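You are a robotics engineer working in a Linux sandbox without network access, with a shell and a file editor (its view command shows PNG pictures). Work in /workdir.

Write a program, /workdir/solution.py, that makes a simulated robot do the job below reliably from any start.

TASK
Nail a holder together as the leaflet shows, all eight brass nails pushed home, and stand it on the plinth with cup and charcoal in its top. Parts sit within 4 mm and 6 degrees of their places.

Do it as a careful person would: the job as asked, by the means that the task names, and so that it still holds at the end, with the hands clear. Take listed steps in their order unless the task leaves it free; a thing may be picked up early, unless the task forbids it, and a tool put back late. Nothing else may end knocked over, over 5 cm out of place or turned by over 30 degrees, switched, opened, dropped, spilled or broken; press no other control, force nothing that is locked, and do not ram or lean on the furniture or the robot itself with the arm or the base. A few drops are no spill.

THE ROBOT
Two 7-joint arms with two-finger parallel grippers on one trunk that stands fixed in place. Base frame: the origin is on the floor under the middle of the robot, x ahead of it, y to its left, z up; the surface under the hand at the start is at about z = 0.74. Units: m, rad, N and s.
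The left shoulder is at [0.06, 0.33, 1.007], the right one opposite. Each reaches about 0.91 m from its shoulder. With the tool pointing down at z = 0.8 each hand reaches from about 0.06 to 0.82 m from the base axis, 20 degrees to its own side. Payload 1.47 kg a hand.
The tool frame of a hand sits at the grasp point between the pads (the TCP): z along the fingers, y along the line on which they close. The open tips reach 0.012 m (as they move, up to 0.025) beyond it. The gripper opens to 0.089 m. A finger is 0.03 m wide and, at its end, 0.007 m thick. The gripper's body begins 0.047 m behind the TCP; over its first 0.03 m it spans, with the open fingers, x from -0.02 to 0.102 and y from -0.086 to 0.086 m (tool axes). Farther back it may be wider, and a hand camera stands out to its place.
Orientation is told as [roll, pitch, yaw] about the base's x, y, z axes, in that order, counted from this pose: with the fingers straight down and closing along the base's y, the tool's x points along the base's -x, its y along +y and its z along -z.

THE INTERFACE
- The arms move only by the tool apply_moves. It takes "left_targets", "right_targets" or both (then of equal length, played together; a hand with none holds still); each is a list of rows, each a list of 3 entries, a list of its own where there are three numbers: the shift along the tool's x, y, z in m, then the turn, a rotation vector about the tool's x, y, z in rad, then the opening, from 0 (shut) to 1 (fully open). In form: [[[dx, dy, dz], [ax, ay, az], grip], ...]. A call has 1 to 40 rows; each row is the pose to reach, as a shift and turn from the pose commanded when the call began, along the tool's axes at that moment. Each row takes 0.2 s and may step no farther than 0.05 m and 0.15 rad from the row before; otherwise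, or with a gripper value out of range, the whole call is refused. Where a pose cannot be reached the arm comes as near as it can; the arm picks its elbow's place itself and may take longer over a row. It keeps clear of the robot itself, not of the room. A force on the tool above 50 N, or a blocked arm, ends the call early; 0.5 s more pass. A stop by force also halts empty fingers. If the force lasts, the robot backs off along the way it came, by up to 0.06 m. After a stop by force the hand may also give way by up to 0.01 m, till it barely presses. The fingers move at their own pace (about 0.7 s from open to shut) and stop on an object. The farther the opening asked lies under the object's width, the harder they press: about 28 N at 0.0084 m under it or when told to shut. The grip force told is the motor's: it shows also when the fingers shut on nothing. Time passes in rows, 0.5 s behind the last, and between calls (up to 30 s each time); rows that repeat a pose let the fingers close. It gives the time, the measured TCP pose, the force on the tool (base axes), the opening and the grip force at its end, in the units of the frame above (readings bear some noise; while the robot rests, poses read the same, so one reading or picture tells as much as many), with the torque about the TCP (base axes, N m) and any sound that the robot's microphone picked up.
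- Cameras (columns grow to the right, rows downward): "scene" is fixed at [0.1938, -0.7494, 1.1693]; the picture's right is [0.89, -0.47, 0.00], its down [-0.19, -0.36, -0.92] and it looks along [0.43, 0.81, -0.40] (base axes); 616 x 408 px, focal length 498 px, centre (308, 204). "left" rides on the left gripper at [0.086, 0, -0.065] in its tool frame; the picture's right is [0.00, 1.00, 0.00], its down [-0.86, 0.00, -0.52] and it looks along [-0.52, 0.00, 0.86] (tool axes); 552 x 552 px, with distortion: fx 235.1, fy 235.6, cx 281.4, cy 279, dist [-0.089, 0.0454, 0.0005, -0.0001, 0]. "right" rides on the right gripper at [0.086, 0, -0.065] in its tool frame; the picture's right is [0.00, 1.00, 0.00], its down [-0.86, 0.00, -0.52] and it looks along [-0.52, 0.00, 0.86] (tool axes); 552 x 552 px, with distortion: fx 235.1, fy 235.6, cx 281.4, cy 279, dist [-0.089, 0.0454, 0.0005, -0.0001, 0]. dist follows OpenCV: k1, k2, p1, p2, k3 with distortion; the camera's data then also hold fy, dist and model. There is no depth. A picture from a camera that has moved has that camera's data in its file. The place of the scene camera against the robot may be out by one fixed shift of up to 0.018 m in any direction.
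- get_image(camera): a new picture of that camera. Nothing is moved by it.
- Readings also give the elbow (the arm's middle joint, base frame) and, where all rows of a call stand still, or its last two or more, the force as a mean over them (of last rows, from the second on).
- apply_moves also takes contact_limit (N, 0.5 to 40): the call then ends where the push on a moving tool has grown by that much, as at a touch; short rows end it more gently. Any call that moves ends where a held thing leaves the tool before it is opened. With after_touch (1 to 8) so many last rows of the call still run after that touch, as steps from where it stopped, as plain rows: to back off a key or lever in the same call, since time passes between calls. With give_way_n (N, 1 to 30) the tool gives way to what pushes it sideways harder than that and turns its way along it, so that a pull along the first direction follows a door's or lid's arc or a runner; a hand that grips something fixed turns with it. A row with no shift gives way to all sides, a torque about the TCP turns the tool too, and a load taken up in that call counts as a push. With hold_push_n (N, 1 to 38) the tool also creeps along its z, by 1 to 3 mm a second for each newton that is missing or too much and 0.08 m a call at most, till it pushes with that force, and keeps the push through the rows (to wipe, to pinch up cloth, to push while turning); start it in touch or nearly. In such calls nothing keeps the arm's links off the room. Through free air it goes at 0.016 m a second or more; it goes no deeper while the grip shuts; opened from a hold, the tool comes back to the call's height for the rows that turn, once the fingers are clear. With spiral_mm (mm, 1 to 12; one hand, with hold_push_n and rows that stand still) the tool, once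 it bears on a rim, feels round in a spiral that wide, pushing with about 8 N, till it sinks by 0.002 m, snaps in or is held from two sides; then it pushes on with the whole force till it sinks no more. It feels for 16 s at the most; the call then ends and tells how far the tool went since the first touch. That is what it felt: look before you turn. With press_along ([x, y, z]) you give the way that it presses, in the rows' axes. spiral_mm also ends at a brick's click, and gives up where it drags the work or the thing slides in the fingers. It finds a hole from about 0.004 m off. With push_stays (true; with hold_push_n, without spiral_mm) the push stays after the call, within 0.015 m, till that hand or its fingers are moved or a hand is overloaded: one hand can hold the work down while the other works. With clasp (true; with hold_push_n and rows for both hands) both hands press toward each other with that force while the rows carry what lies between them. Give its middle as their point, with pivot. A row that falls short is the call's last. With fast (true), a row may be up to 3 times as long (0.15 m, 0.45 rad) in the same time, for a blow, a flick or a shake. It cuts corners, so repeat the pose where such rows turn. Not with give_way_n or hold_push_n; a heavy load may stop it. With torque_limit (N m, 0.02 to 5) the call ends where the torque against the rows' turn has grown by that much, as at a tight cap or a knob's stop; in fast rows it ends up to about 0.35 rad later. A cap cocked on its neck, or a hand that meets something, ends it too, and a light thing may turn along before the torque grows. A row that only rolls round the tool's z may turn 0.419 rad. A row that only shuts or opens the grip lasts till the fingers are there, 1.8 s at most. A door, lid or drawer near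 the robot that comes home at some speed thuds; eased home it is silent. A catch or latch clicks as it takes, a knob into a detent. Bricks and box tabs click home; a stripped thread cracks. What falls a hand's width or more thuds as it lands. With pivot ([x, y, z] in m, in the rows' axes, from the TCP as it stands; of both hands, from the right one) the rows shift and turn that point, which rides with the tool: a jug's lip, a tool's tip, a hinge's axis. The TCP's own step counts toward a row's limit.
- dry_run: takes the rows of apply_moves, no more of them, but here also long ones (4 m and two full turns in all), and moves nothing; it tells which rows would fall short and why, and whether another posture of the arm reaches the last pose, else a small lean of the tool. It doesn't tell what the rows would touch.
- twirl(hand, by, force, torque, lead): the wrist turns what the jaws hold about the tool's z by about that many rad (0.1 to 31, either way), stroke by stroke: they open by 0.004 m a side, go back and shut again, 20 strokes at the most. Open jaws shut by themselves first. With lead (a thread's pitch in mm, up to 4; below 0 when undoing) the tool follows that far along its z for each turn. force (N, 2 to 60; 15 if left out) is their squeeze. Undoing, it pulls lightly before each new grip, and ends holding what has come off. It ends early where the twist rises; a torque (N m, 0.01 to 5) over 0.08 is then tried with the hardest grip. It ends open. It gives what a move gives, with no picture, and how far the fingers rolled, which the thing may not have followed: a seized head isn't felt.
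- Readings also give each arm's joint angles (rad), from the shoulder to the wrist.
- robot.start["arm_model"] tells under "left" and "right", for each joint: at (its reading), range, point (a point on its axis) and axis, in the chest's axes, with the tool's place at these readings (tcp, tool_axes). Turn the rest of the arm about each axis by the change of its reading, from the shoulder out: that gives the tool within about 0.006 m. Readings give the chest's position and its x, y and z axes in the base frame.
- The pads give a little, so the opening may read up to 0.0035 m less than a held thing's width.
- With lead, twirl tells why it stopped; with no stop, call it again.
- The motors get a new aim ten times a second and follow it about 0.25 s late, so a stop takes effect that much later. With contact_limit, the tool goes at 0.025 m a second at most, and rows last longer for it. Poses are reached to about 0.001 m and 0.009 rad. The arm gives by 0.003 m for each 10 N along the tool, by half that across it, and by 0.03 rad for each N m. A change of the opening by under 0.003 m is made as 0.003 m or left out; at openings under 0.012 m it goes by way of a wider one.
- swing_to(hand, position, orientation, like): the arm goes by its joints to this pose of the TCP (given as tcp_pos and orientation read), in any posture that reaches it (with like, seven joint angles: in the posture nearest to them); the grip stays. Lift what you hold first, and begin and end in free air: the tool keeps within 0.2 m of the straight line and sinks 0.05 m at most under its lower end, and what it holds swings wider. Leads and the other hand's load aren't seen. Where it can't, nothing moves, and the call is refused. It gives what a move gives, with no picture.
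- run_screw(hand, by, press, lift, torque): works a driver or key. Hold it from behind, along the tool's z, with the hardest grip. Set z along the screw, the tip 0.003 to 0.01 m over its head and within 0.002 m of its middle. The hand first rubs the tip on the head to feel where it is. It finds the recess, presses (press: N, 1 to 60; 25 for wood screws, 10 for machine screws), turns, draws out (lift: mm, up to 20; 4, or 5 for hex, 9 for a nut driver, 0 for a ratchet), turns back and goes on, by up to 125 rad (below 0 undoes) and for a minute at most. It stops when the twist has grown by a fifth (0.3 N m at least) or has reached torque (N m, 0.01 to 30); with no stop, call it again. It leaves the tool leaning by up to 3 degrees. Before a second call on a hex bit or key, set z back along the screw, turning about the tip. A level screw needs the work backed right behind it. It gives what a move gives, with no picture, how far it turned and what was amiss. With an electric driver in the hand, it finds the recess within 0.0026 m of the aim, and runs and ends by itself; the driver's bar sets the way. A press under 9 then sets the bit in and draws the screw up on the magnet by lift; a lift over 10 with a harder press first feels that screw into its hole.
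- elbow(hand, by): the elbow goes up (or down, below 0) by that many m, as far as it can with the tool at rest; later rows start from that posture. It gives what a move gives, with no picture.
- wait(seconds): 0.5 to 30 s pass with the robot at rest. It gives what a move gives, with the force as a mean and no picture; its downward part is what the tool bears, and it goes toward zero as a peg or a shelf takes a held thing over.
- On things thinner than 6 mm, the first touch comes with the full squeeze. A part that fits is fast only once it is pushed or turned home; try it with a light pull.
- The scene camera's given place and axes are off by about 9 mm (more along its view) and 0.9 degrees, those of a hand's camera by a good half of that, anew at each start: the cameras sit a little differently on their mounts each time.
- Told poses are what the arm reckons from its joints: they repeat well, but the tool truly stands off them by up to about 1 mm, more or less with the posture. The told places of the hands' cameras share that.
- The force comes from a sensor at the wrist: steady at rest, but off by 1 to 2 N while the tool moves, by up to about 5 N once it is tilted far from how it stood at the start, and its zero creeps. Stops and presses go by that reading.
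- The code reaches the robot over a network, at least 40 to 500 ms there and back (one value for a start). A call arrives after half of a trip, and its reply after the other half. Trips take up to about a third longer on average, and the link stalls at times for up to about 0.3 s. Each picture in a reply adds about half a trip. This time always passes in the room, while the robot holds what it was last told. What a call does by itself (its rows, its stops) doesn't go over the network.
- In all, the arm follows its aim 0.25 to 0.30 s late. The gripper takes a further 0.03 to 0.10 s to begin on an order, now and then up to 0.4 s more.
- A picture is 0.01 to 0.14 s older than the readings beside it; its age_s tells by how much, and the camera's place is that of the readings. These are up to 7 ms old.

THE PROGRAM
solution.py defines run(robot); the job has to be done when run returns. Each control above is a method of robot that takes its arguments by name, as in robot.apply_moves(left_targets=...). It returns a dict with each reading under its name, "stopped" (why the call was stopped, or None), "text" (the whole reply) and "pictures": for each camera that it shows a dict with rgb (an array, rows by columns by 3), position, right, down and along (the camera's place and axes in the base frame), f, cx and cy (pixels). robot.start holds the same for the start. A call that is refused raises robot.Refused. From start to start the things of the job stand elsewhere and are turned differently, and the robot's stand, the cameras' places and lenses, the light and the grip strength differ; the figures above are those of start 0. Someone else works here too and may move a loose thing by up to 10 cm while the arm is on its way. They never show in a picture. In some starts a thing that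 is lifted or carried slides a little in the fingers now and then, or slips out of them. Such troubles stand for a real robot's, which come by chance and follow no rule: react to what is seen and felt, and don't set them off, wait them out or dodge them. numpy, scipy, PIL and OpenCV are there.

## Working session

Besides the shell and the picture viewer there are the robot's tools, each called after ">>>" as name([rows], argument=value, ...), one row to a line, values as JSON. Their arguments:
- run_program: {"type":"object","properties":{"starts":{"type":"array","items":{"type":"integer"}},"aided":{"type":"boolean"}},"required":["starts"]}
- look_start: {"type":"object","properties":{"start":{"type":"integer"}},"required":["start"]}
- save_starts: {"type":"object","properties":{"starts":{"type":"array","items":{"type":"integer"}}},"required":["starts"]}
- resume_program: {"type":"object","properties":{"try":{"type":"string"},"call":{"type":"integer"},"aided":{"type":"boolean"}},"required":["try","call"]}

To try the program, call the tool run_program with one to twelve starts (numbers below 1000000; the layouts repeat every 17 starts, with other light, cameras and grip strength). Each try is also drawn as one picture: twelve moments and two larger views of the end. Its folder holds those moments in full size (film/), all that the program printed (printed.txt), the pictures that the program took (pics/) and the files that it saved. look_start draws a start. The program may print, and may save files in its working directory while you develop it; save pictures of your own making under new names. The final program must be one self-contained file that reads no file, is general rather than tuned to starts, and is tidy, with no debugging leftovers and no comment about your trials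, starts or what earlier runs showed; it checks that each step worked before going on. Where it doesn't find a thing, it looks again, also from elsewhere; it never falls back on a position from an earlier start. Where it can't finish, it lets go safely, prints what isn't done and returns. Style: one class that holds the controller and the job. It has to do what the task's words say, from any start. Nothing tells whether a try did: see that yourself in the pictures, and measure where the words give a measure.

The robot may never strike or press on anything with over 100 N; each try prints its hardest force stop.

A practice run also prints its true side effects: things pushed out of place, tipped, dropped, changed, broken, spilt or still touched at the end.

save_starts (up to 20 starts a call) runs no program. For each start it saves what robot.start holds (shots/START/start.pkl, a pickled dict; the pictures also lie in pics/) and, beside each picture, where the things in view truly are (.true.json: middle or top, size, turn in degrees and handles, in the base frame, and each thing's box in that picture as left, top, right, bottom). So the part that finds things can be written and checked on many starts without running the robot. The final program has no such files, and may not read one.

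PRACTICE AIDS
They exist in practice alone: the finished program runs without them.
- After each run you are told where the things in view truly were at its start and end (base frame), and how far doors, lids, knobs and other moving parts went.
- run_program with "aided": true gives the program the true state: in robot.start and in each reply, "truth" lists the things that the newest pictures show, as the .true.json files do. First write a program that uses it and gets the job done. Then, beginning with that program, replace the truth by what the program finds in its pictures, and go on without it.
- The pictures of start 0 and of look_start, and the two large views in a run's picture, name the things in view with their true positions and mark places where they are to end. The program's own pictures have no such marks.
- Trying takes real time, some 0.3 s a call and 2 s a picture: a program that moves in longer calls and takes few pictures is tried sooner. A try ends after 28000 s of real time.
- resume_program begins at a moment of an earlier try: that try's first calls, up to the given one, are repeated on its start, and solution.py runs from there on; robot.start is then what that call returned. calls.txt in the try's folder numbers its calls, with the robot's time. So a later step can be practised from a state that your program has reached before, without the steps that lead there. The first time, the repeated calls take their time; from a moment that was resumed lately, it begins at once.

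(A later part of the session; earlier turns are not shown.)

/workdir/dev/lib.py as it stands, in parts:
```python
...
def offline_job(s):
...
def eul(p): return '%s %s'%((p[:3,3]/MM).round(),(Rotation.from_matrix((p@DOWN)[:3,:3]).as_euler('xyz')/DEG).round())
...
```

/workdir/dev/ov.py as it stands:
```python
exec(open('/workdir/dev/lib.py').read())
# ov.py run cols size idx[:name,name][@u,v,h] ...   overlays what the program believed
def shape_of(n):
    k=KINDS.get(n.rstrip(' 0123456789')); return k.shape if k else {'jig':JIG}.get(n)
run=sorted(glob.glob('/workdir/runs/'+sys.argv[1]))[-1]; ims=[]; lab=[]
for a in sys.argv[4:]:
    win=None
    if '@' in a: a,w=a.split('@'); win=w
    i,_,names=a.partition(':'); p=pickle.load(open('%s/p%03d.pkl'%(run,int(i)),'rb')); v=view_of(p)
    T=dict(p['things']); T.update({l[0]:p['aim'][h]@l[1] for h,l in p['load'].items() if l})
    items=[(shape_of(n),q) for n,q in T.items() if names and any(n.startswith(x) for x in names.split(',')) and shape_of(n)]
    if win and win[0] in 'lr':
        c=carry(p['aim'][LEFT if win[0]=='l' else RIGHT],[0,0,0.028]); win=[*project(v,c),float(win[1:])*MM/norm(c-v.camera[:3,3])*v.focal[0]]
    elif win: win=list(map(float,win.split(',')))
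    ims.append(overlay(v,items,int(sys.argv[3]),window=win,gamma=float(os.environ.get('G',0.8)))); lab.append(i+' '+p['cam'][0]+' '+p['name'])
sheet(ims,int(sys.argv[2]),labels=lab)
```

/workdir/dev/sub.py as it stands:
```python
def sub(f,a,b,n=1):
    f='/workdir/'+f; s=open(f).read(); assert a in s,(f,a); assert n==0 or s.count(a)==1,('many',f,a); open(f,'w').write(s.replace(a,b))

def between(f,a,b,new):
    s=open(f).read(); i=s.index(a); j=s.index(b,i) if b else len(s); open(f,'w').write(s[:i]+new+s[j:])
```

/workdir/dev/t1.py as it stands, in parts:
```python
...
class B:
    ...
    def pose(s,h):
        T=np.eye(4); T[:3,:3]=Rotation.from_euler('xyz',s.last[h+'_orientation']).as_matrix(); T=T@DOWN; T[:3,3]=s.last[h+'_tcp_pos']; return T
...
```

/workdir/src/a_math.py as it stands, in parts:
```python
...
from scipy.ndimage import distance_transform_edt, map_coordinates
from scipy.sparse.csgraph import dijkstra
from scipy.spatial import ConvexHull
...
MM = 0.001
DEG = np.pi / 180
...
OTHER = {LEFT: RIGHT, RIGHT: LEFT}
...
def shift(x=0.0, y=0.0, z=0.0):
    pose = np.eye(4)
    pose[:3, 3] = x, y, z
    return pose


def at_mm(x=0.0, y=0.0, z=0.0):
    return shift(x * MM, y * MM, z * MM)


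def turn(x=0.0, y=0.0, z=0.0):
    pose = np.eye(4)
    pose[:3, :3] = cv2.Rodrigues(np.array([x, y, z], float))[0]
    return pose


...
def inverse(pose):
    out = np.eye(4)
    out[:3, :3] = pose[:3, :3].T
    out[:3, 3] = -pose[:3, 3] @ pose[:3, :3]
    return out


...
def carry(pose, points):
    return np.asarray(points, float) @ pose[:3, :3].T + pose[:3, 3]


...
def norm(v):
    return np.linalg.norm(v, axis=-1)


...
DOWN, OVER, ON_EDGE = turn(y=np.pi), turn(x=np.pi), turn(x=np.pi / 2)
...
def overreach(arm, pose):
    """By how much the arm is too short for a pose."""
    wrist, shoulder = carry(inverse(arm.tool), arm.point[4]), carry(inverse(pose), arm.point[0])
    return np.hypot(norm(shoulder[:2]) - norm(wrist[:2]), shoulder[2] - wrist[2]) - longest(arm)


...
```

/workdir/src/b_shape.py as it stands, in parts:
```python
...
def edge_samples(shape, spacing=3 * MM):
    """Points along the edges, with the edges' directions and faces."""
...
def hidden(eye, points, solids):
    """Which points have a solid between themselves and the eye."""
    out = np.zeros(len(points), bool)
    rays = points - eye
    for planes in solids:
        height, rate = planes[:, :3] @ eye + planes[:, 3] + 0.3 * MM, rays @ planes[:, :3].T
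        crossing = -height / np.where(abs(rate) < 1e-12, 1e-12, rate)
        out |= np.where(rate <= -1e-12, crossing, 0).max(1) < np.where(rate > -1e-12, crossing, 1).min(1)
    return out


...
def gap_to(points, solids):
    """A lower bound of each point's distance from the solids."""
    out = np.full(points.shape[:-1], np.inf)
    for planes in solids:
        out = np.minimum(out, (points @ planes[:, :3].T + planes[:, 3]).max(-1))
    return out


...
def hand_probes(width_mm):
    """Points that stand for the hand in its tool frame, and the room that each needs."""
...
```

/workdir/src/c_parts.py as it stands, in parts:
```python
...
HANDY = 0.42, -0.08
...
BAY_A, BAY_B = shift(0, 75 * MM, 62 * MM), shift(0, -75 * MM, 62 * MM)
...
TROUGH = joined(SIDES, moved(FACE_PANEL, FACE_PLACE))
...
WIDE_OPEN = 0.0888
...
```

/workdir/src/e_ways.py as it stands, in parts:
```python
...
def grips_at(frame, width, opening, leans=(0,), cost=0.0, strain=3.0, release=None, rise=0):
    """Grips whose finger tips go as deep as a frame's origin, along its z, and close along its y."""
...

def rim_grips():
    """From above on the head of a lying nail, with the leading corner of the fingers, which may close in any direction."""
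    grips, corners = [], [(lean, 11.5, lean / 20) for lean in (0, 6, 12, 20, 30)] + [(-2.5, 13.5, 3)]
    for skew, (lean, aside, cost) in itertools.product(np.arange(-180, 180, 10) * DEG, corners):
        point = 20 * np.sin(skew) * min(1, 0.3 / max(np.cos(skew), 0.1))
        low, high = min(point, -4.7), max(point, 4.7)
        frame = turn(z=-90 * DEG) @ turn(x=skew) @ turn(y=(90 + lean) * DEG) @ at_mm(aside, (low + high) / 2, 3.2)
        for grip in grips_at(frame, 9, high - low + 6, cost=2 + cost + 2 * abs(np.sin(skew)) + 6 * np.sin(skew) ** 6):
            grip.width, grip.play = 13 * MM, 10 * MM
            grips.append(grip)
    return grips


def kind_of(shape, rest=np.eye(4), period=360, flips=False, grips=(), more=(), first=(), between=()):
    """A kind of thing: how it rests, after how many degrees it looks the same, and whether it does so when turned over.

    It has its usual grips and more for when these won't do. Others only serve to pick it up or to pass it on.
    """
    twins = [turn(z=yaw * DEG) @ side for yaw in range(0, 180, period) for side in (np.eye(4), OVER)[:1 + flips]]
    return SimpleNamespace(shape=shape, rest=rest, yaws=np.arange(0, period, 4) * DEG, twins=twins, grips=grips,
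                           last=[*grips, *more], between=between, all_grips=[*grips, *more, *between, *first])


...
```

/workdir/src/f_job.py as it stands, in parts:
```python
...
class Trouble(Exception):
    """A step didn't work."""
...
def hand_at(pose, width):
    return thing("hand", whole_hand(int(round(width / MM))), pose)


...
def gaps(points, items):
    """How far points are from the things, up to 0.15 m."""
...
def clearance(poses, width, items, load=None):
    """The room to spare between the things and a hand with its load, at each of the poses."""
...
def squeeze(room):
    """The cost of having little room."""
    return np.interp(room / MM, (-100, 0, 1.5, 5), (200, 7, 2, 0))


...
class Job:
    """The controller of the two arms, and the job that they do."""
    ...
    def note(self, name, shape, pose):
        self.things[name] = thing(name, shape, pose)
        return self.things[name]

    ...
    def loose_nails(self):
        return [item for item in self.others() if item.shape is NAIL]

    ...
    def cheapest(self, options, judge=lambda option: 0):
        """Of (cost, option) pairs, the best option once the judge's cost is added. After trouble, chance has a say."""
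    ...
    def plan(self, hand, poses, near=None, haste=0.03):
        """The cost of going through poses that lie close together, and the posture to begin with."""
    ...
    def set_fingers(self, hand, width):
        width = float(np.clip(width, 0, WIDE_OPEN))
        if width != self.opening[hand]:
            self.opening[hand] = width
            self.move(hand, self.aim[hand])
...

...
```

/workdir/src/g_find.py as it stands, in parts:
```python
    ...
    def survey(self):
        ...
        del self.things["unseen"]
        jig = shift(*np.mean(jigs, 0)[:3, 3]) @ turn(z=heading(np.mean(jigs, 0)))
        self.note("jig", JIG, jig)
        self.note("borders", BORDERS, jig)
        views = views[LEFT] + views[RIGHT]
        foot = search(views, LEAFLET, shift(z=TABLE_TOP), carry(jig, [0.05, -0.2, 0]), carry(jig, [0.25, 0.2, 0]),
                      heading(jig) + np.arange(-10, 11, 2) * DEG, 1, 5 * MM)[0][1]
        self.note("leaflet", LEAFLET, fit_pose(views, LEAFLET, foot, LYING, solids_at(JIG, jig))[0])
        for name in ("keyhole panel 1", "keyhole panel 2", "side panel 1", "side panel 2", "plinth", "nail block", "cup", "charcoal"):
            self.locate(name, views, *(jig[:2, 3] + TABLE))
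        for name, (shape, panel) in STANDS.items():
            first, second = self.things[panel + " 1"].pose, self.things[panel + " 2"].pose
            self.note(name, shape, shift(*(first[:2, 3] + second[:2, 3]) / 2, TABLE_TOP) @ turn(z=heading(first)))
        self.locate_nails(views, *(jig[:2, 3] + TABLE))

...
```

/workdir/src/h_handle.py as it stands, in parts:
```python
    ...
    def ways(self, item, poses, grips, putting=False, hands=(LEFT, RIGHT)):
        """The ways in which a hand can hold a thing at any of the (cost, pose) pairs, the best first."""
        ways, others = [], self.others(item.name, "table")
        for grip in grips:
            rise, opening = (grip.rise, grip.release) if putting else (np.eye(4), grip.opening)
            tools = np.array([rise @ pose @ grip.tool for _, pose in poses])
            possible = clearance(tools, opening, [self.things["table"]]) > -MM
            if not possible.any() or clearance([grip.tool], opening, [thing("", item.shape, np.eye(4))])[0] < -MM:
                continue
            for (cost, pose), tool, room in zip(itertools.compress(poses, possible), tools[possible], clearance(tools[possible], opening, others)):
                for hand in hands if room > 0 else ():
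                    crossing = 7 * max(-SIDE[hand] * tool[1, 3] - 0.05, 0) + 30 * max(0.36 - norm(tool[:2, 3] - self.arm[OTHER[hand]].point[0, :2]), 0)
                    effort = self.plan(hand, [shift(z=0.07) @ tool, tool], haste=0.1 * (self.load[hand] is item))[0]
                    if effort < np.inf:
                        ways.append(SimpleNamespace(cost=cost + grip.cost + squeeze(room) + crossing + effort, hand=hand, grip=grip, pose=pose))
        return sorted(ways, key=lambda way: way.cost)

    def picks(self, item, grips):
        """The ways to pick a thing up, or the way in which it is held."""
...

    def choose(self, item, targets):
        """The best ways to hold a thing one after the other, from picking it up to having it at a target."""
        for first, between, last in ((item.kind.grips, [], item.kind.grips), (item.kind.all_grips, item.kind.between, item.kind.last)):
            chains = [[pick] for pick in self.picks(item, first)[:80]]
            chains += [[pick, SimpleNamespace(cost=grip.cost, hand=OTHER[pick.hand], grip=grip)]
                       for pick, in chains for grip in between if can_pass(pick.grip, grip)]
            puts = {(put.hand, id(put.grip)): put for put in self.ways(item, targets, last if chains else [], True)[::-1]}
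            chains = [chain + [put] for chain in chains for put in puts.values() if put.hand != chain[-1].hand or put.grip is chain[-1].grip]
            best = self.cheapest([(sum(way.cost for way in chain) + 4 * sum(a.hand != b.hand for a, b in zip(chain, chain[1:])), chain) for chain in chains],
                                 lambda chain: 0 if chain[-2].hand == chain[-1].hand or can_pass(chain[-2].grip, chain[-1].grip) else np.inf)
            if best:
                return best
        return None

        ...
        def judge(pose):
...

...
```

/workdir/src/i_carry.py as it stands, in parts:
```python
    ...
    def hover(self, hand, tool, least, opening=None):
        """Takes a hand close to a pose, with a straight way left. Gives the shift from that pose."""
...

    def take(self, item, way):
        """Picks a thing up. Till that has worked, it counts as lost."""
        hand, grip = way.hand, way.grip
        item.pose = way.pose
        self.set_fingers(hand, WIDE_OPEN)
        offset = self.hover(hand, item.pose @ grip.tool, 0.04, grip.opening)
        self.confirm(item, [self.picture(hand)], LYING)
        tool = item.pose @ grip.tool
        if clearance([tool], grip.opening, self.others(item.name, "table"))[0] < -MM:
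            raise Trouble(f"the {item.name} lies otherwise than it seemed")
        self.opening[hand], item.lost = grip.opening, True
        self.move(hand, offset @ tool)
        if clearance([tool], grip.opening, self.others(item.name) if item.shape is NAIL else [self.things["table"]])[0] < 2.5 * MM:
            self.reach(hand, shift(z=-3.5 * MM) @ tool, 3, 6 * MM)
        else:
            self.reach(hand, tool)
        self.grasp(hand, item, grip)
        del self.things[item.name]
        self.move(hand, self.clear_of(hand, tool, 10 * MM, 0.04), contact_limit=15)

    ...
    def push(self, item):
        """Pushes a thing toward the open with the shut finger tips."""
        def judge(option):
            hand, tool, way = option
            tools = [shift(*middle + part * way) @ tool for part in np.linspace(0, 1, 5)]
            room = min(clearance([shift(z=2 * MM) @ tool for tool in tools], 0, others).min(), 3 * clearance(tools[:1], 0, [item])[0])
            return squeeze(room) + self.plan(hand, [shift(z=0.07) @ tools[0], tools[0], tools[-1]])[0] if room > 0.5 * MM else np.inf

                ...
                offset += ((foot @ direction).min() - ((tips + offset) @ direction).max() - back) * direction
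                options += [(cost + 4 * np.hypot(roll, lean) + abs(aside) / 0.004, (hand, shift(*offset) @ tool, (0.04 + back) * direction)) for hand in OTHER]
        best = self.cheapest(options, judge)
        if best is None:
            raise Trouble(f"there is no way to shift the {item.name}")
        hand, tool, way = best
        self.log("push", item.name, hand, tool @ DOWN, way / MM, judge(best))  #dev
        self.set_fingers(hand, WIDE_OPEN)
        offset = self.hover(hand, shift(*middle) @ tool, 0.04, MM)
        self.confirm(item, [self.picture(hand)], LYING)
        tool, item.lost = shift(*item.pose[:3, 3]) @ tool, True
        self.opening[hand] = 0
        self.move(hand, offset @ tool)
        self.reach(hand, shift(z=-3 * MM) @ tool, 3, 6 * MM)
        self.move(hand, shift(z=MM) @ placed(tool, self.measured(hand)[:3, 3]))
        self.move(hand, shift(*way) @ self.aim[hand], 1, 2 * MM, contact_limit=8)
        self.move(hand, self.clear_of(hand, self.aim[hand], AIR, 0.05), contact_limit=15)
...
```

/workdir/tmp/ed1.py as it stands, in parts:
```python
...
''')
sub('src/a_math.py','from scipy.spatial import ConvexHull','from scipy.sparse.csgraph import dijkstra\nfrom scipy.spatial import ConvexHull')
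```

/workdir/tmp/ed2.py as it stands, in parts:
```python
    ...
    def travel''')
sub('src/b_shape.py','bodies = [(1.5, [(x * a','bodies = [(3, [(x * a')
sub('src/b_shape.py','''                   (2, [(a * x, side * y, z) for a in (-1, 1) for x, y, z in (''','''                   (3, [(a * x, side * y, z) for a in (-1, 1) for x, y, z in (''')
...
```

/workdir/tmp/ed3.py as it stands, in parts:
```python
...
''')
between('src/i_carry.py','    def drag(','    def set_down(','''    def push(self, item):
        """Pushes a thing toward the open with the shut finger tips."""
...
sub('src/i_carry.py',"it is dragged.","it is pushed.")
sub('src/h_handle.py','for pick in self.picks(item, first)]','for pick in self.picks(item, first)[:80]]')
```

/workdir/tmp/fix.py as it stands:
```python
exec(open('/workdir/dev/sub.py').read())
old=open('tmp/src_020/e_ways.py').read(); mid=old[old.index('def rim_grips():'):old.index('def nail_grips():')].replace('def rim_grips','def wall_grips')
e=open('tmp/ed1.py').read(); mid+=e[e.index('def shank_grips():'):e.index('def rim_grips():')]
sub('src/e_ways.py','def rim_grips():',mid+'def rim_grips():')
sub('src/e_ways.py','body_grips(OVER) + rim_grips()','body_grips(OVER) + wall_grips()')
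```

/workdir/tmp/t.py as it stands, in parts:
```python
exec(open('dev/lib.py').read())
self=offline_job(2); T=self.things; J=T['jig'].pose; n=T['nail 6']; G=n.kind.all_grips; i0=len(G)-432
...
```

View /workdir/tmp/m.png

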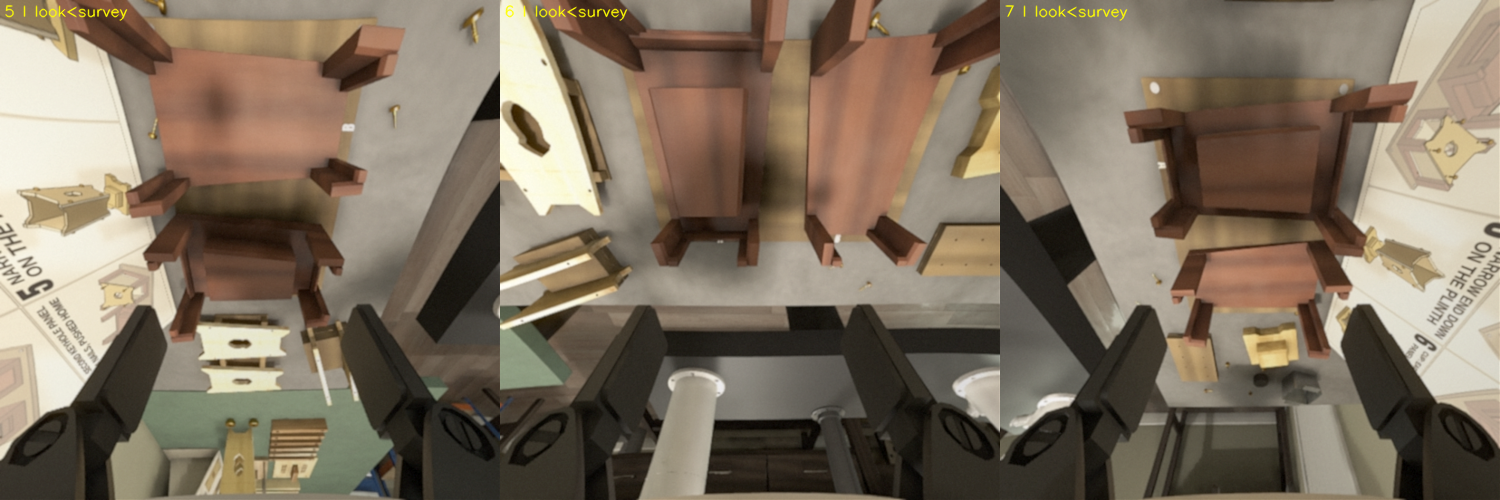

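```bash
cd /workdir && cat > tmp/ed4.py <<'EOF'
exec(open('/workdir/dev/sub.py').read())
between('src/e_ways.py','def rim_grips():','def kind_of(','''def rim_grips():
    """From above on the head of a lying nail, best with the leading corner of the fingers, which may close in any direction."""
    spots = [(lean, 11.5, lean / 20) for lean in (0, 6, 12, 20, 30)] + [(0, 13.5, 2), (-2.5, 13, 3), (-4, 8, 4), (0, 6, 1), (-5, 0, 3), (5, 0, 3)]
    grips = []
    for skew, (lean, aside, cost) in itertools.product(np.arange(-180, 180, 10) * DEG, spots):
        point = np.sin(skew) * min(20, (17.5 - aside) / max(np.cos(skew), 0.1))
        low, high = min(point, -4.7), max(point, 4.7)
        frame = turn(z=-90 * DEG) @ turn(x=skew) @ turn(y=(90 + lean) * DEG) @ at_mm(aside, (low + high) / 2, 3.2)
        for grip in grips_at(frame, 9, high - low + 6, cost=2 + cost + 2 * abs(np.sin(skew)) + 6 * np.sin(skew) ** 6):
            grip.width, grip.play = 13 * MM, 10 * MM
            grips.append(grip)
    return grips


''')
sub('src/h_handle.py','''        for grip in grips:
            rise, opening''','''        for grip in sorted(grips, key=lambda grip: grip.cost):
            if sum(way.cost < grip.cost for way in ways) > 60 and not putting:
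                break
            rise, opening''')
sub('src/h_handle.py','self.picks(item, first)[:80]]','self.picks(item, first)]')
open('src/h_handle.py','a').write('''
    def best_push(self, item):
        """The hand, its pose from the thing's middle and the way with which shut finger tips best push a thing toward the open."""
        def stroke(numbers):
            roll, lean, yaw, bearing, aside, back, far = numbers
            tool = turn(roll, lean) @ turn(z=yaw) @ DOWN
            tips = carry(tool, hand_probes(0)[0])
            lowest = np.r_[np.average(tips[:, :2], 0, np.exp(-tips[:, 2] / (4 * MM))), tips[:, 2].min() - body[:, 2].min()]
            start, end = carry(turn(z=bearing), [(-back, aside, 0), (far - back, aside, 0)])
            return shift(*start - lowest) @ tool, end - start

        def fault(numbers):
            tool, way = stroke(numbers)
            tools = [shift(*middle + part * way + (0, 0, 2 * MM)) @ tool for part in (0, 0.35, 0.7, 1)]
            touch = gaps(body - np.linspace(0, way, 20)[:, None], [hand_at(shift(z=-2 * MM) @ tool, 0)]).min(1)
            shove = way * np.maximum.accumulate(touch < 0).mean()
            free = gaps(middle + body * (1, 1, 0.3) + np.linspace(0, shove, 4)[1:, None], others).min(1)
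            beyond = min(max(overreach(arm, tool) for tool in tools[::3]) for arm in self.arm.values()) + 0.02
            return (squeeze(min(clearance(tools, 0, others).min(), 2 * touch[0])) + 500 * max(beyond, 0) + 4 * norm(numbers[:2])
                    + 6 * abs(numbers[4]) / item.size + 300 * max(0.035 - norm(shove), 0) + 20 * (not shove.any())
                    + 100 * (0.03 - free).clip(0).mean() + (-free).clip(0).sum() / MM + 30 * norm((middle + shove)[:2] - HANDY))

        middle, others = item.pose[:3, 3], self.others(item.name, "table")
        body = carry(item.pose, np.vstack([item.shape.corners, edge_samples(item.shape, item.size / 5).points])) - middle
        bounds = [(-0.7, 0.7)] * 2 + [(-4, 4)] * 2 + [(-item.size, item.size), (0, item.size + 0.02), (0.01, 0.06)]
        for _ in range(3):
            tool, way = stroke(differential_evolution(fault, bounds, "rand1bin", 70, 8, mutation=(0.3, 0.7), rng=self.chance, polish=False).x)
            tools = [shift(*middle + part * way + (0, 0, 2 * MM)) @ tool for part in np.linspace(0, 1, 9)]
            hand = self.cheapest([(0, hand) for hand in OTHER], lambda hand: self.plan(hand, [shift(z=0.07) @ tools[0], *tools[::8]])[0])
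            self.log("push?", hand, tool @ DOWN, way / MM, clearance(tools, 0, others).min())  #dev
            if hand and clearance(tools, 0, others).min() > 0:
                return hand, tool, way
        raise Trouble(f"there is no way to shift the {item.name}")
''')
between('src/i_carry.py','''        def judge(option):
            hand, tool, way = option''','''        self.set_fingers(hand, WIDE_OPEN)
        offset = self.hover(hand, shift(*middle)''','''        hand, tool, way = self.best_push(item)
''')
sub('src/i_carry.py','offset = self.hover(hand, shift(*middle) @ tool','offset = self.hover(hand, shift(*item.pose[:3, 3]) @ tool')
sub('src/a_math.py','from scipy.sparse.csgraph','from scipy.optimize import differential_evolution\nfrom scipy.sparse.csgraph')
EOF
python3 tmp/ed4.py; python3 -c "import scipy; print(scipy.__version__)"; cat > dev/t_hard.py <<'EOF'
exec(open('dev/lib.py').read())
def lg(self,*a):
    if a[0]=='push?': print('   push',a[1],eul(a[2]@DOWN),a[3].round(),round(a[4]/MM,1))
Job.log=lg
for s in map(int,sys.argv[1:]):
    self=offline_job(s); T=self.things; J=T['jig'].pose
    self.note('trough',TROUGH,J@BAY_A)
    for k in ('side panel 1','side panel 2','keyhole panel 1'): del T[k]
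    for n in self.loose_nails():
        if self.picks(n,n.kind.grips): continue
        t=time.time(); W=self.picks(n,n.kind.all_grips); rel=inverse(J)@n.pose; G=n.kind.all_grips; i0=len(G)-36*22
        def d(w): i=[g is w.grip for g in G].index(True)-i0; return '%s %.1f skew %d c%d room %.1f'%(w.hand[0],w.cost,-180+10*(i//22),i%22//2,clearance([w.pose@w.grip.tool],w.grip.opening,self.others(n.name,'table'))[0]/MM)
        print(s,n.name,(rel[:2,3]/MM).round(),round(np.arctan2(rel[1,2],rel[0,2])/DEG),len(W),[d(w) for w in W[:2]],'%.0fs'%(time.time()-t),flush=True)
        if not W or W[0].cost>9:
            try: self.best_push(n); print('   %.0fs'%(time.time()-t))
            except Trouble as e: print('  ',e,'%.0fs'%(time.time()-t))
EOF
dev/T dev/t_hard.py 2 5 -- 12 12 12
```

```text
1.16.1
2 nail 6 [100. -68.] -119 1 ['l 16.9 skew 60 c7 room 0.1'] 3s
Traceback (most recent call last):
  File "/workdir/dev/t_hard.py", line 15, in <module>
    try: self.best_push(n); print('   %.0fs'%(time.time()-t))
         ~~~~~~~~~~~~~~^^^
  File "<string>", line 1640, in best_push
ValueError: Please select a valid mutation strategy
12 nail 3 [-137. -128.] 69 104 ['r 2.0 skew 0 c0 room 9.0', 'l 2.0 skew 0 c0 room 9.0'] 2s
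12 nail 6 [-122.   32.] 38 51 ['l 2.4 skew 10 c0 room 5.6', 'l 2.7 skew 0 c0 room 3.9'] 4s
12 nail 8 [  87. -156.] -39 0 [] 3s
Traceback (most recent call last):
  File "/workdir/dev/t_hard.py", line 15, in <module>
    try: self.best_push(n); print('   %.0fs'%(time.time()-t))
         ~~~~~~~~~~~~~~^^^
  File "<string>", line 1640, in best_push
ValueError: Please select a valid mutation strategy
```

```bash
cd /workdir && sed -i 's/bounds, "rand1bin", 70, 8, mutation=(0.3, 0.7), rng/bounds, maxiter=70, popsize=8, rng/' src/h_handle.py; dev/T dev/t_hard.py 2 5 -- 12 12 12 2>&1 | tail -30
```

```text
2 nail 6 [100. -68.] -119 1 ['l 16.9 skew 60 c7 room 0.1'] 3s
   push left [-3. 18. 21.] [ -3.  -4. 103.] [  3. -34.   0.] -1.7
   push left [ 8. 13. 21.] [ 1.  6. -0.] [ -0. -57.   0.] 2.9
   146s
2 nail 8 [  69. -158.] -13 22 ['l 11.5 skew -100 c0 room 1.5', 'r 11.5 skew -100 c0 room 1.5'] 4s
   push left [ 34. -10.  24.] [ 24. -18.  18.] [-37.  -3.   0.] 1.5
   75s
5 nail 8 [-121. -444.] 171 6 ['r 14.6 skew 80 c5 room 2.5', 'r 14.6 skew 80 c5 room 2.5'] 2s
   push left [ 13. -12.  22.] [ -4. -11. -89.] [-41.  -0.   0.] 4.2
   40s
12 nail 3 [-137. -128.] 69 104 ['r 2.0 skew 0 c0 room 9.0', 'l 2.0 skew 0 c0 room 9.0'] 2s
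12 nail 6 [-122.   32.] 38 51 ['l 2.4 skew 10 c0 room 5.6', 'l 2.7 skew 0 c0 room 3.9'] 4s
12 nail 8 [  87. -156.] -39 0 [] 3s
   push right [-15. -23.  24.] [   7.   34. -142.] [10. 16.  0.] 1.8
   70s
12 nail 3 [-137. -128.] 69 104 ['r 2.0 skew 0 c0 room 9.0', 'l 2.0 skew 0 c0 room 9.0'] 2s
12 nail 6 [-122.   32.] 38 51 ['l 2.4 skew 10 c0 room 5.6', 'l 2.7 skew 0 c0 room 3.9'] 5s
12 nail 8 [  87. -156.] -39 0 [] 3s
   push right [-15. -23.  24.] [   7.   34. -142.] [10. 16.  0.] 1.8
   74s
12 nail 3 [-137. -128.] 69 104 ['r 2.0 skew 0 c0 room 9.0', 'l 2.0 skew 0 c0 room 9.0'] 2s
12 nail 6 [-122.   32.] 38 51 ['l 2.4 skew 10 c0 room 5.6', 'l 2.7 skew 0 c0 room 3.9'] 5s
12 nail 8 [  87. -156.] -39 0 [] 4s
   push right [-15. -23.  24.] [   7.   34. -142.] [10. 16.  0.] 1.8
   68s
```

```bash
cd /workdir && cat > tmp/ed5.py <<'EOF'
exec(open('/workdir/dev/sub.py').read())
sub('src/b_shape.py','''    out = np.full(points.shape[:-1], np.inf)
    for planes in solids:
        out = np.minimum(out, (points @ planes[:, :3].T + planes[:, 3]).max(-1))
    return out
''','''    columns, out = np.vstack([points.reshape(-1, 3).T, np.ones(points.size // 3)]), np.full(points.size // 3, np.inf)
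    for planes in solids:
        out = np.minimum(out, (planes @ columns).max(0))
    return out.reshape(points.shape[:-1])
''')
sub('src/b_shape.py','''        height, rate = planes[:, :3] @ eye + planes[:, 3] + 0.3 * MM, rays @ planes[:, :3].T
        crossing = -height / np.where(abs(rate) < 1e-12, 1e-12, rate)
        out |= np.where(rate <= -1e-12, crossing, 0).max(1) < np.where(rate > -1e-12, crossing, 1).min(1)
''','''        height, rate = planes[:, :3] @ eye + planes[:, 3] + 0.3 * MM, planes[:, :3] @ rays.T
        crossing = -height[:, None] / np.where(abs(rate) < 1e-12, 1e-12, rate)
        out |= np.where(rate <= -1e-12, crossing, 0).max(0) < np.where(rate > -1e-12, crossing, 1).min(0)
''')
EOF
python3 tmp/ed5.py; cat > tmp/t.py <<'EOF'
exec(open('dev/lib.py').read())
self=offline_job(12); n=self.things['nail 8']; o=self.others(n.name,'table'); tools=[shift(z=.03)@shift(*n.pose[:3,3])@DOWN]*4
t=time.time(); [clearance(tools,0,o) for _ in range(100)]; print((time.time()-t)*10,'ms',len(hand_probes(0)[0]))
J=self.things['jig'].pose; print([(i.name,(inverse(J)@i.pose)[:2,3].round(3)) for i in o])
EOF
OMP_NUM_THREADS=1 python3 tmp/t.py; dev/G 020_start12 0 9999 130 | grep -A1 "drag\| nail 0" | grep -v "^--" | head -40; python3 dev/ov.py 020_start12 2 700 2 3
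```

```text
3.386874198913574 ms 914
[('jig', array([0., 0.])), ('plinth', array([ 0.008, -0.236])), ('side panel 1', array([-0.123,  0.207])), ('side panel 2', array([-0.169,  0.221])), ('keyhole panel 1', array([0.012, 0.258])), ('keyhole panel 2', array([-0.005,  0.382])), ('cup', array([ 0.165, -0.392])), ('charcoal', array([ 0.022, -0.416])), ('nail block', array([-0.122, -0.291])), ('slotted block', array([-0.146,  0.214])), ('leaflet', array([ 0.115, -0.031])), ('rack', array([0.004, 0.318])), ('borders', array([0., 0.])), ('nail 1', array([-0.182, -0.196])), ('nail 2', array([-0.099, -0.414])), ('nail 3', array([-0.137, -0.128])), ('nail 4', array([-0.165, -0.089])), ('nail 5', array([-0.083, -0.181])), ('nail 6', array([-0.122,  0.032])), ('nail 7', array([-0.157, -0.039]))]
#25 41s nail 0.25 0.93 <[552.4 -26.3 744.5] [-116.5 90 0]>
#25 41s nail 0.23 0.92 <[596.7 42.4 744.5] [-69.1 90 0]>
#25 41s nail 0.22 0.92 <[634.8 -243.1 744.5] [-24.6 90 0]>
#25 41s nail 0.21 0.87 <[821.4 13.3 744.5] [-87 90 0]>
#25 41s nail 0.20 0.91 <[651.3 -10.5 744.5] [-154 90 0]>
#25 41s nail 0.19 0.92 <[568.6 81.3 744.5] [-174.4 90 0]>
#25 41s nail 0.17 0.91 <[610.6 200.7 744.5] [-38 90 0]>
#25 41s nail 0.17 0.91 <[575.8 130.9 744.5] [-25.3 90 0]>
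#25 41s === STEP stand side panel 1 in bay A
#79 168s drag nail 4 right <[-10.1 -11.4 24.8] [-19.2 31.2 -164.9]> [20 -34.64 0] 5.49
#82 202s refit nail 4 0.75 <[820.4 13.1 744.5] [167.6 90 -105.5]> by[-1.04 -0.24 0.02] [-0.00 0.00 -0.07] True
#99 241s nail 0.19 0.84 <[824 13.3 744.5] [-110.2 90 0]>
#99 241s TROUBLE there is no way to shift the nail 9 
#127 352s nail 0.13 0.92 <[555.6 199.4 744.5] [-128.7 90 0]>
#127 352s fetch nail 10 right 2.39 left 1.53 <[682 211.4 862.4] [-0 3.4 -179.7]>
#160 424s drag nail 9 right <[-9.3 -13.5 24.2] [-27.6 28.9 -179.8]> [-20 -34.64 0] 5.64
#164 462s refit nail 9 0.80 <[823 12.3 744.5] [178 90 -71.5]> by[-1.05 -0.90 -0.01] [-0.00 -0.00 0.37] True
#182 500s nail 0.21 0.85 <[824 13.1 744.5] [-107 90 0]>
#182 500s drag nail 11 right <[-12.8 -9.9 24.5] [-27.5 19 175.8]> [-0 -40 0] 6.31
#185 533s refit nail 11 0.82 <[823.1 11.8 744.5] [-172.2 90 -66.8]> by[-0.80 -1.23 0.04] [-0.00 -0.00 -1.56] True
#204 573s nail 0.20 0.89 <[824.4 12.4 744.5] [17.9 90 0]>
#204 573s drag nail 12 right <[-10.8 -9.7 26.1] [-8.2 42.4 -149.1]> [10.35 -38.63 0] 2.01
#207 607s refit nail 12 0.90 <[823.3 10.7 744.4] [173.3 90 152.2]> by[-1.06 -1.73 -0.13] [0.00 0.00 -3.14] True
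#224 641s nail 0.22 0.84 <[827.7 11.9 744.5] [17.4 90 0]>
#224 641s drag nail 13 right <[-7.4 -12.6 25.7] [-15.1 34.1 -161]> [-28.28 -28.28 0] 2.51
#227 673s refit nail 13 0.89 <[826.1 11.1 744.5] [3.6 90 -14.1]> by[-1.63 -0.84 -0.02] [-0.00 -0.00 -0.34] True
#244 712s nail 0.22 0.79 <[828.8 10 744.5] [-123.5 90 0]>
#244 712s drag nail 14 right <[-5 -9.7 28] [-12.9 32.8 -154.1]> [-10.35 -38.63 0] 1.81
#247 745s refit nail 14 0.69 <[827.7 10 744.6] [-123.6 90 -1.9]> by[-1.14 -0.05 0.09] [-0 -0.00 -1.76] True
#266 786s nail 0.20 0.77 <[829.5 8.6 744.5] [-121.3 90 0]>
#266 786s drag nail 15 right <[-6.6 -11.3 26.8] [-11.4 35.9 -152.1]> [-28.28 -28.28 0] 1.94
#269 820s refit nail 15 0.71 <[828.5 7.6 744.5] [178.7 90 -63.4]> by[-0.94 -0.99 -0.01] [-0.00 -0.00 -3.37] True
#289 860s nail 0.18 0.90 <[827 10.5 744.5] [10.9 90 0]>
#289 860s TROUBLE there is no way to hold the nail 16 
#315 936s nail 0.20 0.91 <[553.3 -258.5 744.5] [113.6 90 0]>
#315 936s fetch nail 17 right 0.02 left 1.53 <[681.5 278.4 862.8] [-0.2 3.5 -179.6]>
#345 999s drag nail 16 right <[-12.3 -5.8 26.1] [16.9 31.6 -114.8]> [-10.35 -38.63 0] 4.39
#349 1036s refit nail 16 0.92 <[826 9.2 744.4] [-177.9 90 172.5]> by[-1.03 -1.34 -0.10] [0.00 0.00 1.37] True
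#369 1082s nail 0.19 0.87 <[826.9 10.6 744.5] [9.3 90 0]>
#369 1082s drag nail 18 right <[-8.1 -7.1 28.2] [-10.4 34.9 -151.3]> [-0 -40 0] 1.95
```

View /workdir/tmp/m.png

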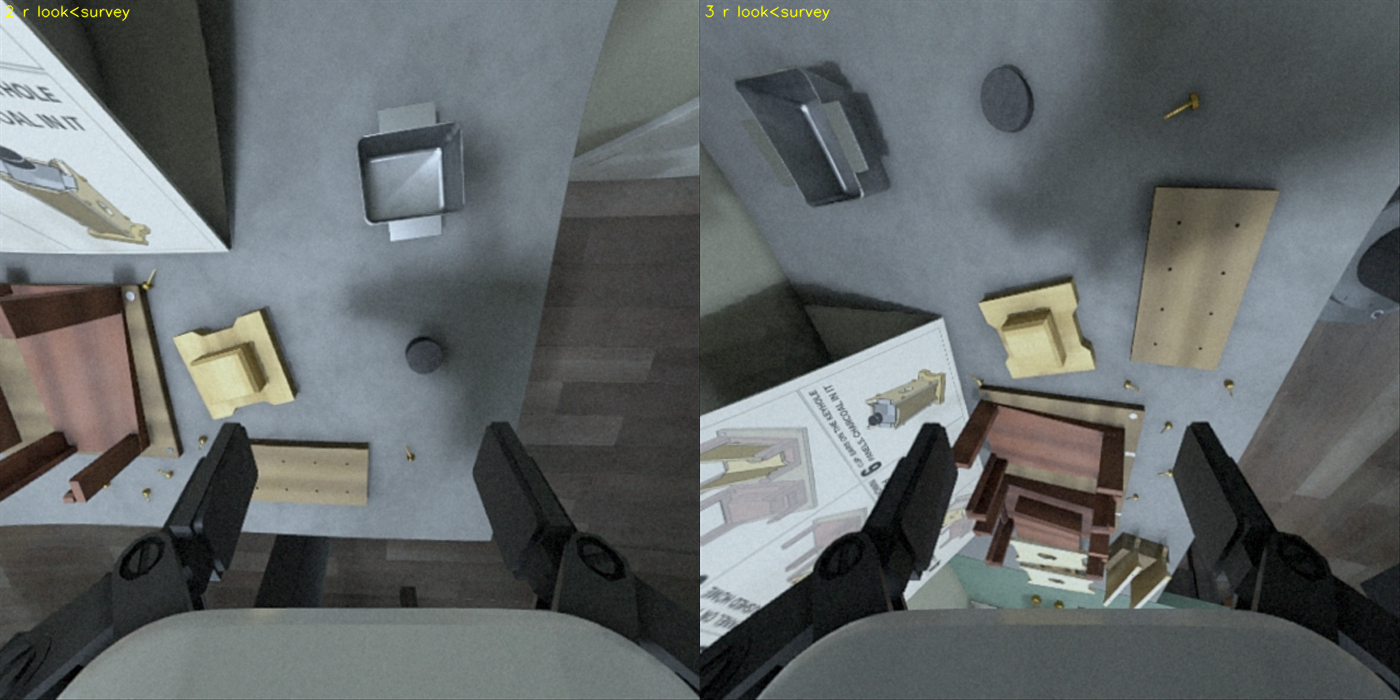

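```bash
cd /workdir && cat > tmp/ed6.py <<'EOF'
exec(open('/workdir/dev/sub.py').read())
between('src/h_handle.py','''        middle, others = item.pose[:3, 3], self.others(item.name, "table")''',None,'''        def judge(option):
            hand, tool, way = option
            tools = [shift(*middle + part * way + (0, 0, 2 * MM)) @ tool for part in np.linspace(0, 1, 9)]
            return self.plan(hand, [shift(z=0.07) @ tools[0], *tools[::8]])[0] if clearance(tools, 0, others).min() > 0 else np.inf

        middle, others, options = item.pose[:3, 3], self.others(item.name, "table"), []
        body = carry(item.pose, np.vstack([item.shape.corners, edge_samples(item.shape, item.size / 5).points])) - middle
        for bearing in np.arange(8) * np.pi / 4:
            bounds = [(-0.7, 0.7), (-0.7, 0.7), (-4, 4), (bearing, bearing + 0.8), (-item.size, item.size), (0, item.size + 0.02), (0.01, 0.06)]
            best = differential_evolution(fault, bounds, maxiter=30, popsize=5, rng=self.chance, polish=False)
            options += [(best.fun, (hand, *stroke(best.x))) for hand in OTHER]
            self.log("push?", best.fun, stroke(best.x)[0] @ DOWN, stroke(best.x)[1] / MM, best.x[4])  #dev
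        best = self.cheapest(options, judge)
        if not best:
            raise Trouble(f"there is no way to shift the {item.name}")
        return best
''')
sub('src/h_handle.py','+ 30 * norm((middle + shove)[:2] - HANDY))','+ 100 * (norm((middle + shove)[:2] - HANDY) - norm(middle[:2] - HANDY)))')
sub('src/h_handle.py','100 * (0.03 - free)','300 * (0.03 - free)')
EOF
python3 tmp/ed6.py; dev/T dev/t_hard.py 2 -- 12 5 2>&1 | tail -42 | sed 's/\([0-9]\.[0-9]\)[0-9]*/\1/g'
```

```text
2 nail 6 [100. -68.] -119 1 ['l 16.9 skew 60 c7 room 0.1'] 1s
   push 31.5 [-12. -12.  21.] [ -0.   6. 117.] [20. 18.  0.] -0.9
   push 23.5 [ -4. -30.  22.] [  5.   7. 101.] [ 5. 33.  0.] 0.3
   push 24.1 [  9. -30.  21.] [11. -1. 24.] [-2. 11.  0.] -3.4
   push 28.2 [ 10. -17.  22.] [-14.  -8.  74.] [-9.  6.  0.] 8.3
   push 32.9 [14. 19. 21.] [ -9.   0. 126.] [-10.  -8.   0.] -4.6
   push 10.2 [ 8. 18. 21.] [-1.  6. -0.] [  0. -51.   0.] 8.4
   push 13.8 [ 9. 19. 22.] [-7.  6.  2.] [  2. -38.   0.] 10.4
   push 25.3 [-11.  13.  23.] [-10. -14.  92.] [ 20. -18.   0.] 4.2
   50s
2 nail 8 [  69. -158.] -13 22 ['l 11.5 skew -100 c0 room 1.5', 'r 11.5 skew -100 c0 room 1.5'] 2s
   push 18.1 [-33.  -9.  24.] [  10.   31. -135.] [50.  0.  0.] -9.3
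   push 26.6 [ 19. -28.  24.] [ -21.   34. -115.] [ 0. 11.  0.] -14.8
   push 19.3 [ 25. -27.  23.] [  -1.   17. -118.] [-7.  8.  0.] 0.3
   push 11.3 [ 32. -13.  24.] [ -13.   23. -147.] [-48.   2.   0.] 8.7
   push 9.2 [33. -9. 24.] [ -13.   28. -138.] [-48.  -5.   0.] 8.0
   push 19.2 [29. -0. 23.] [ -2. -35.  87.] [-19. -20.   0.] 19.3
   push 22.4 [-3.  1. 24.] [ 19. -34.  84.] [ 19. -29.   0.] -5.0
   push 20.3 [-11. -10.  24.] [  3. -26. 133.] [30. -3.  0.] -11.4
   51s
12 nail 3 [-137. -128.] 69 104 ['r 2.0 skew 0 c0 room 9.0', 'l 2.0 skew 0 c0 room 9.0'] 1s
12 nail 6 [-122.   32.] 38 51 ['l 2.4 skew 10 c0 room 5.6', 'l 2.7 skew 0 c0 room 3.9'] 2s
12 nail 8 [  87. -156.] -39 0 [] 1s
   push 21.7 [-25. -22.  24.] [ -15.   35. -166.] [21. 11.  0.] -4.6
   push 20.8 [-20. -29.  23.] [   2.   34. -152.] [ 9. 15.  0.] 0.3
   push 21.4 [  4. -31.  24.] [  24.   31. -109.] [-6. 15.  0.] 0.2
   push 16.0 [12. -5. 23.] [   9.   45. -132.] [-56.   0.   0.] 1.4
   push 8.9 [ 9.  2. 23.] [  28.   37. -105.] [-40. -24.   0.] 7.1
   push 17.5 [10. -4. 23.] [-32.  37. 179.] [-25. -43.   0.] 7.9
   push 24.1 [-8.  6. 23.] [   8.   44. -136.] [  0. -57.   0.] -1.7
   push 22.5 [-28. -17.  23.] [ -16.   41. -159.] [29. -0.  0.] -10.2
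   50s
5 nail 8 [-121. -444.] 171 6 ['r 14.6 skew 80 c5 room 2.5', 'r 14.6 skew 80 c5 room 2.5'] 1s
   push 12.9 [-27. -12.  23.] [-12. -10. 174.] [52.  1.  0.] -8.2
   push 19.7 [ -3. -29.  21.] [   3.   -3. -135.] [ 1. 13.  0.] -0.3
   push 19.6 [ 20. -24.  21.] [ -2.  -4. 163.] [-7.  8.  0.] -0.3
   push 14.7 [ 28. -14.  22.] [ -4.  -7. -91.] [-56.  -0.   0.] 13.3
   push 14.8 [ 15. -11.  23.] [ -8. -11. -37.] [-53. -21.   0.] 16.8
   push 25.0 [ 3. 32. 20.] [ 1. -0. 78.] [ -4. -46.   0.] 0.1
   push 24.9 [-7.  8. 20.] [ 4. -0.  1.] [ 27. -35.   0.] -0.0
   push 13.4 [-14. -14.  23.] [ -6. -15. -87.] [50. -4.  0.] -15.0
   35s
```

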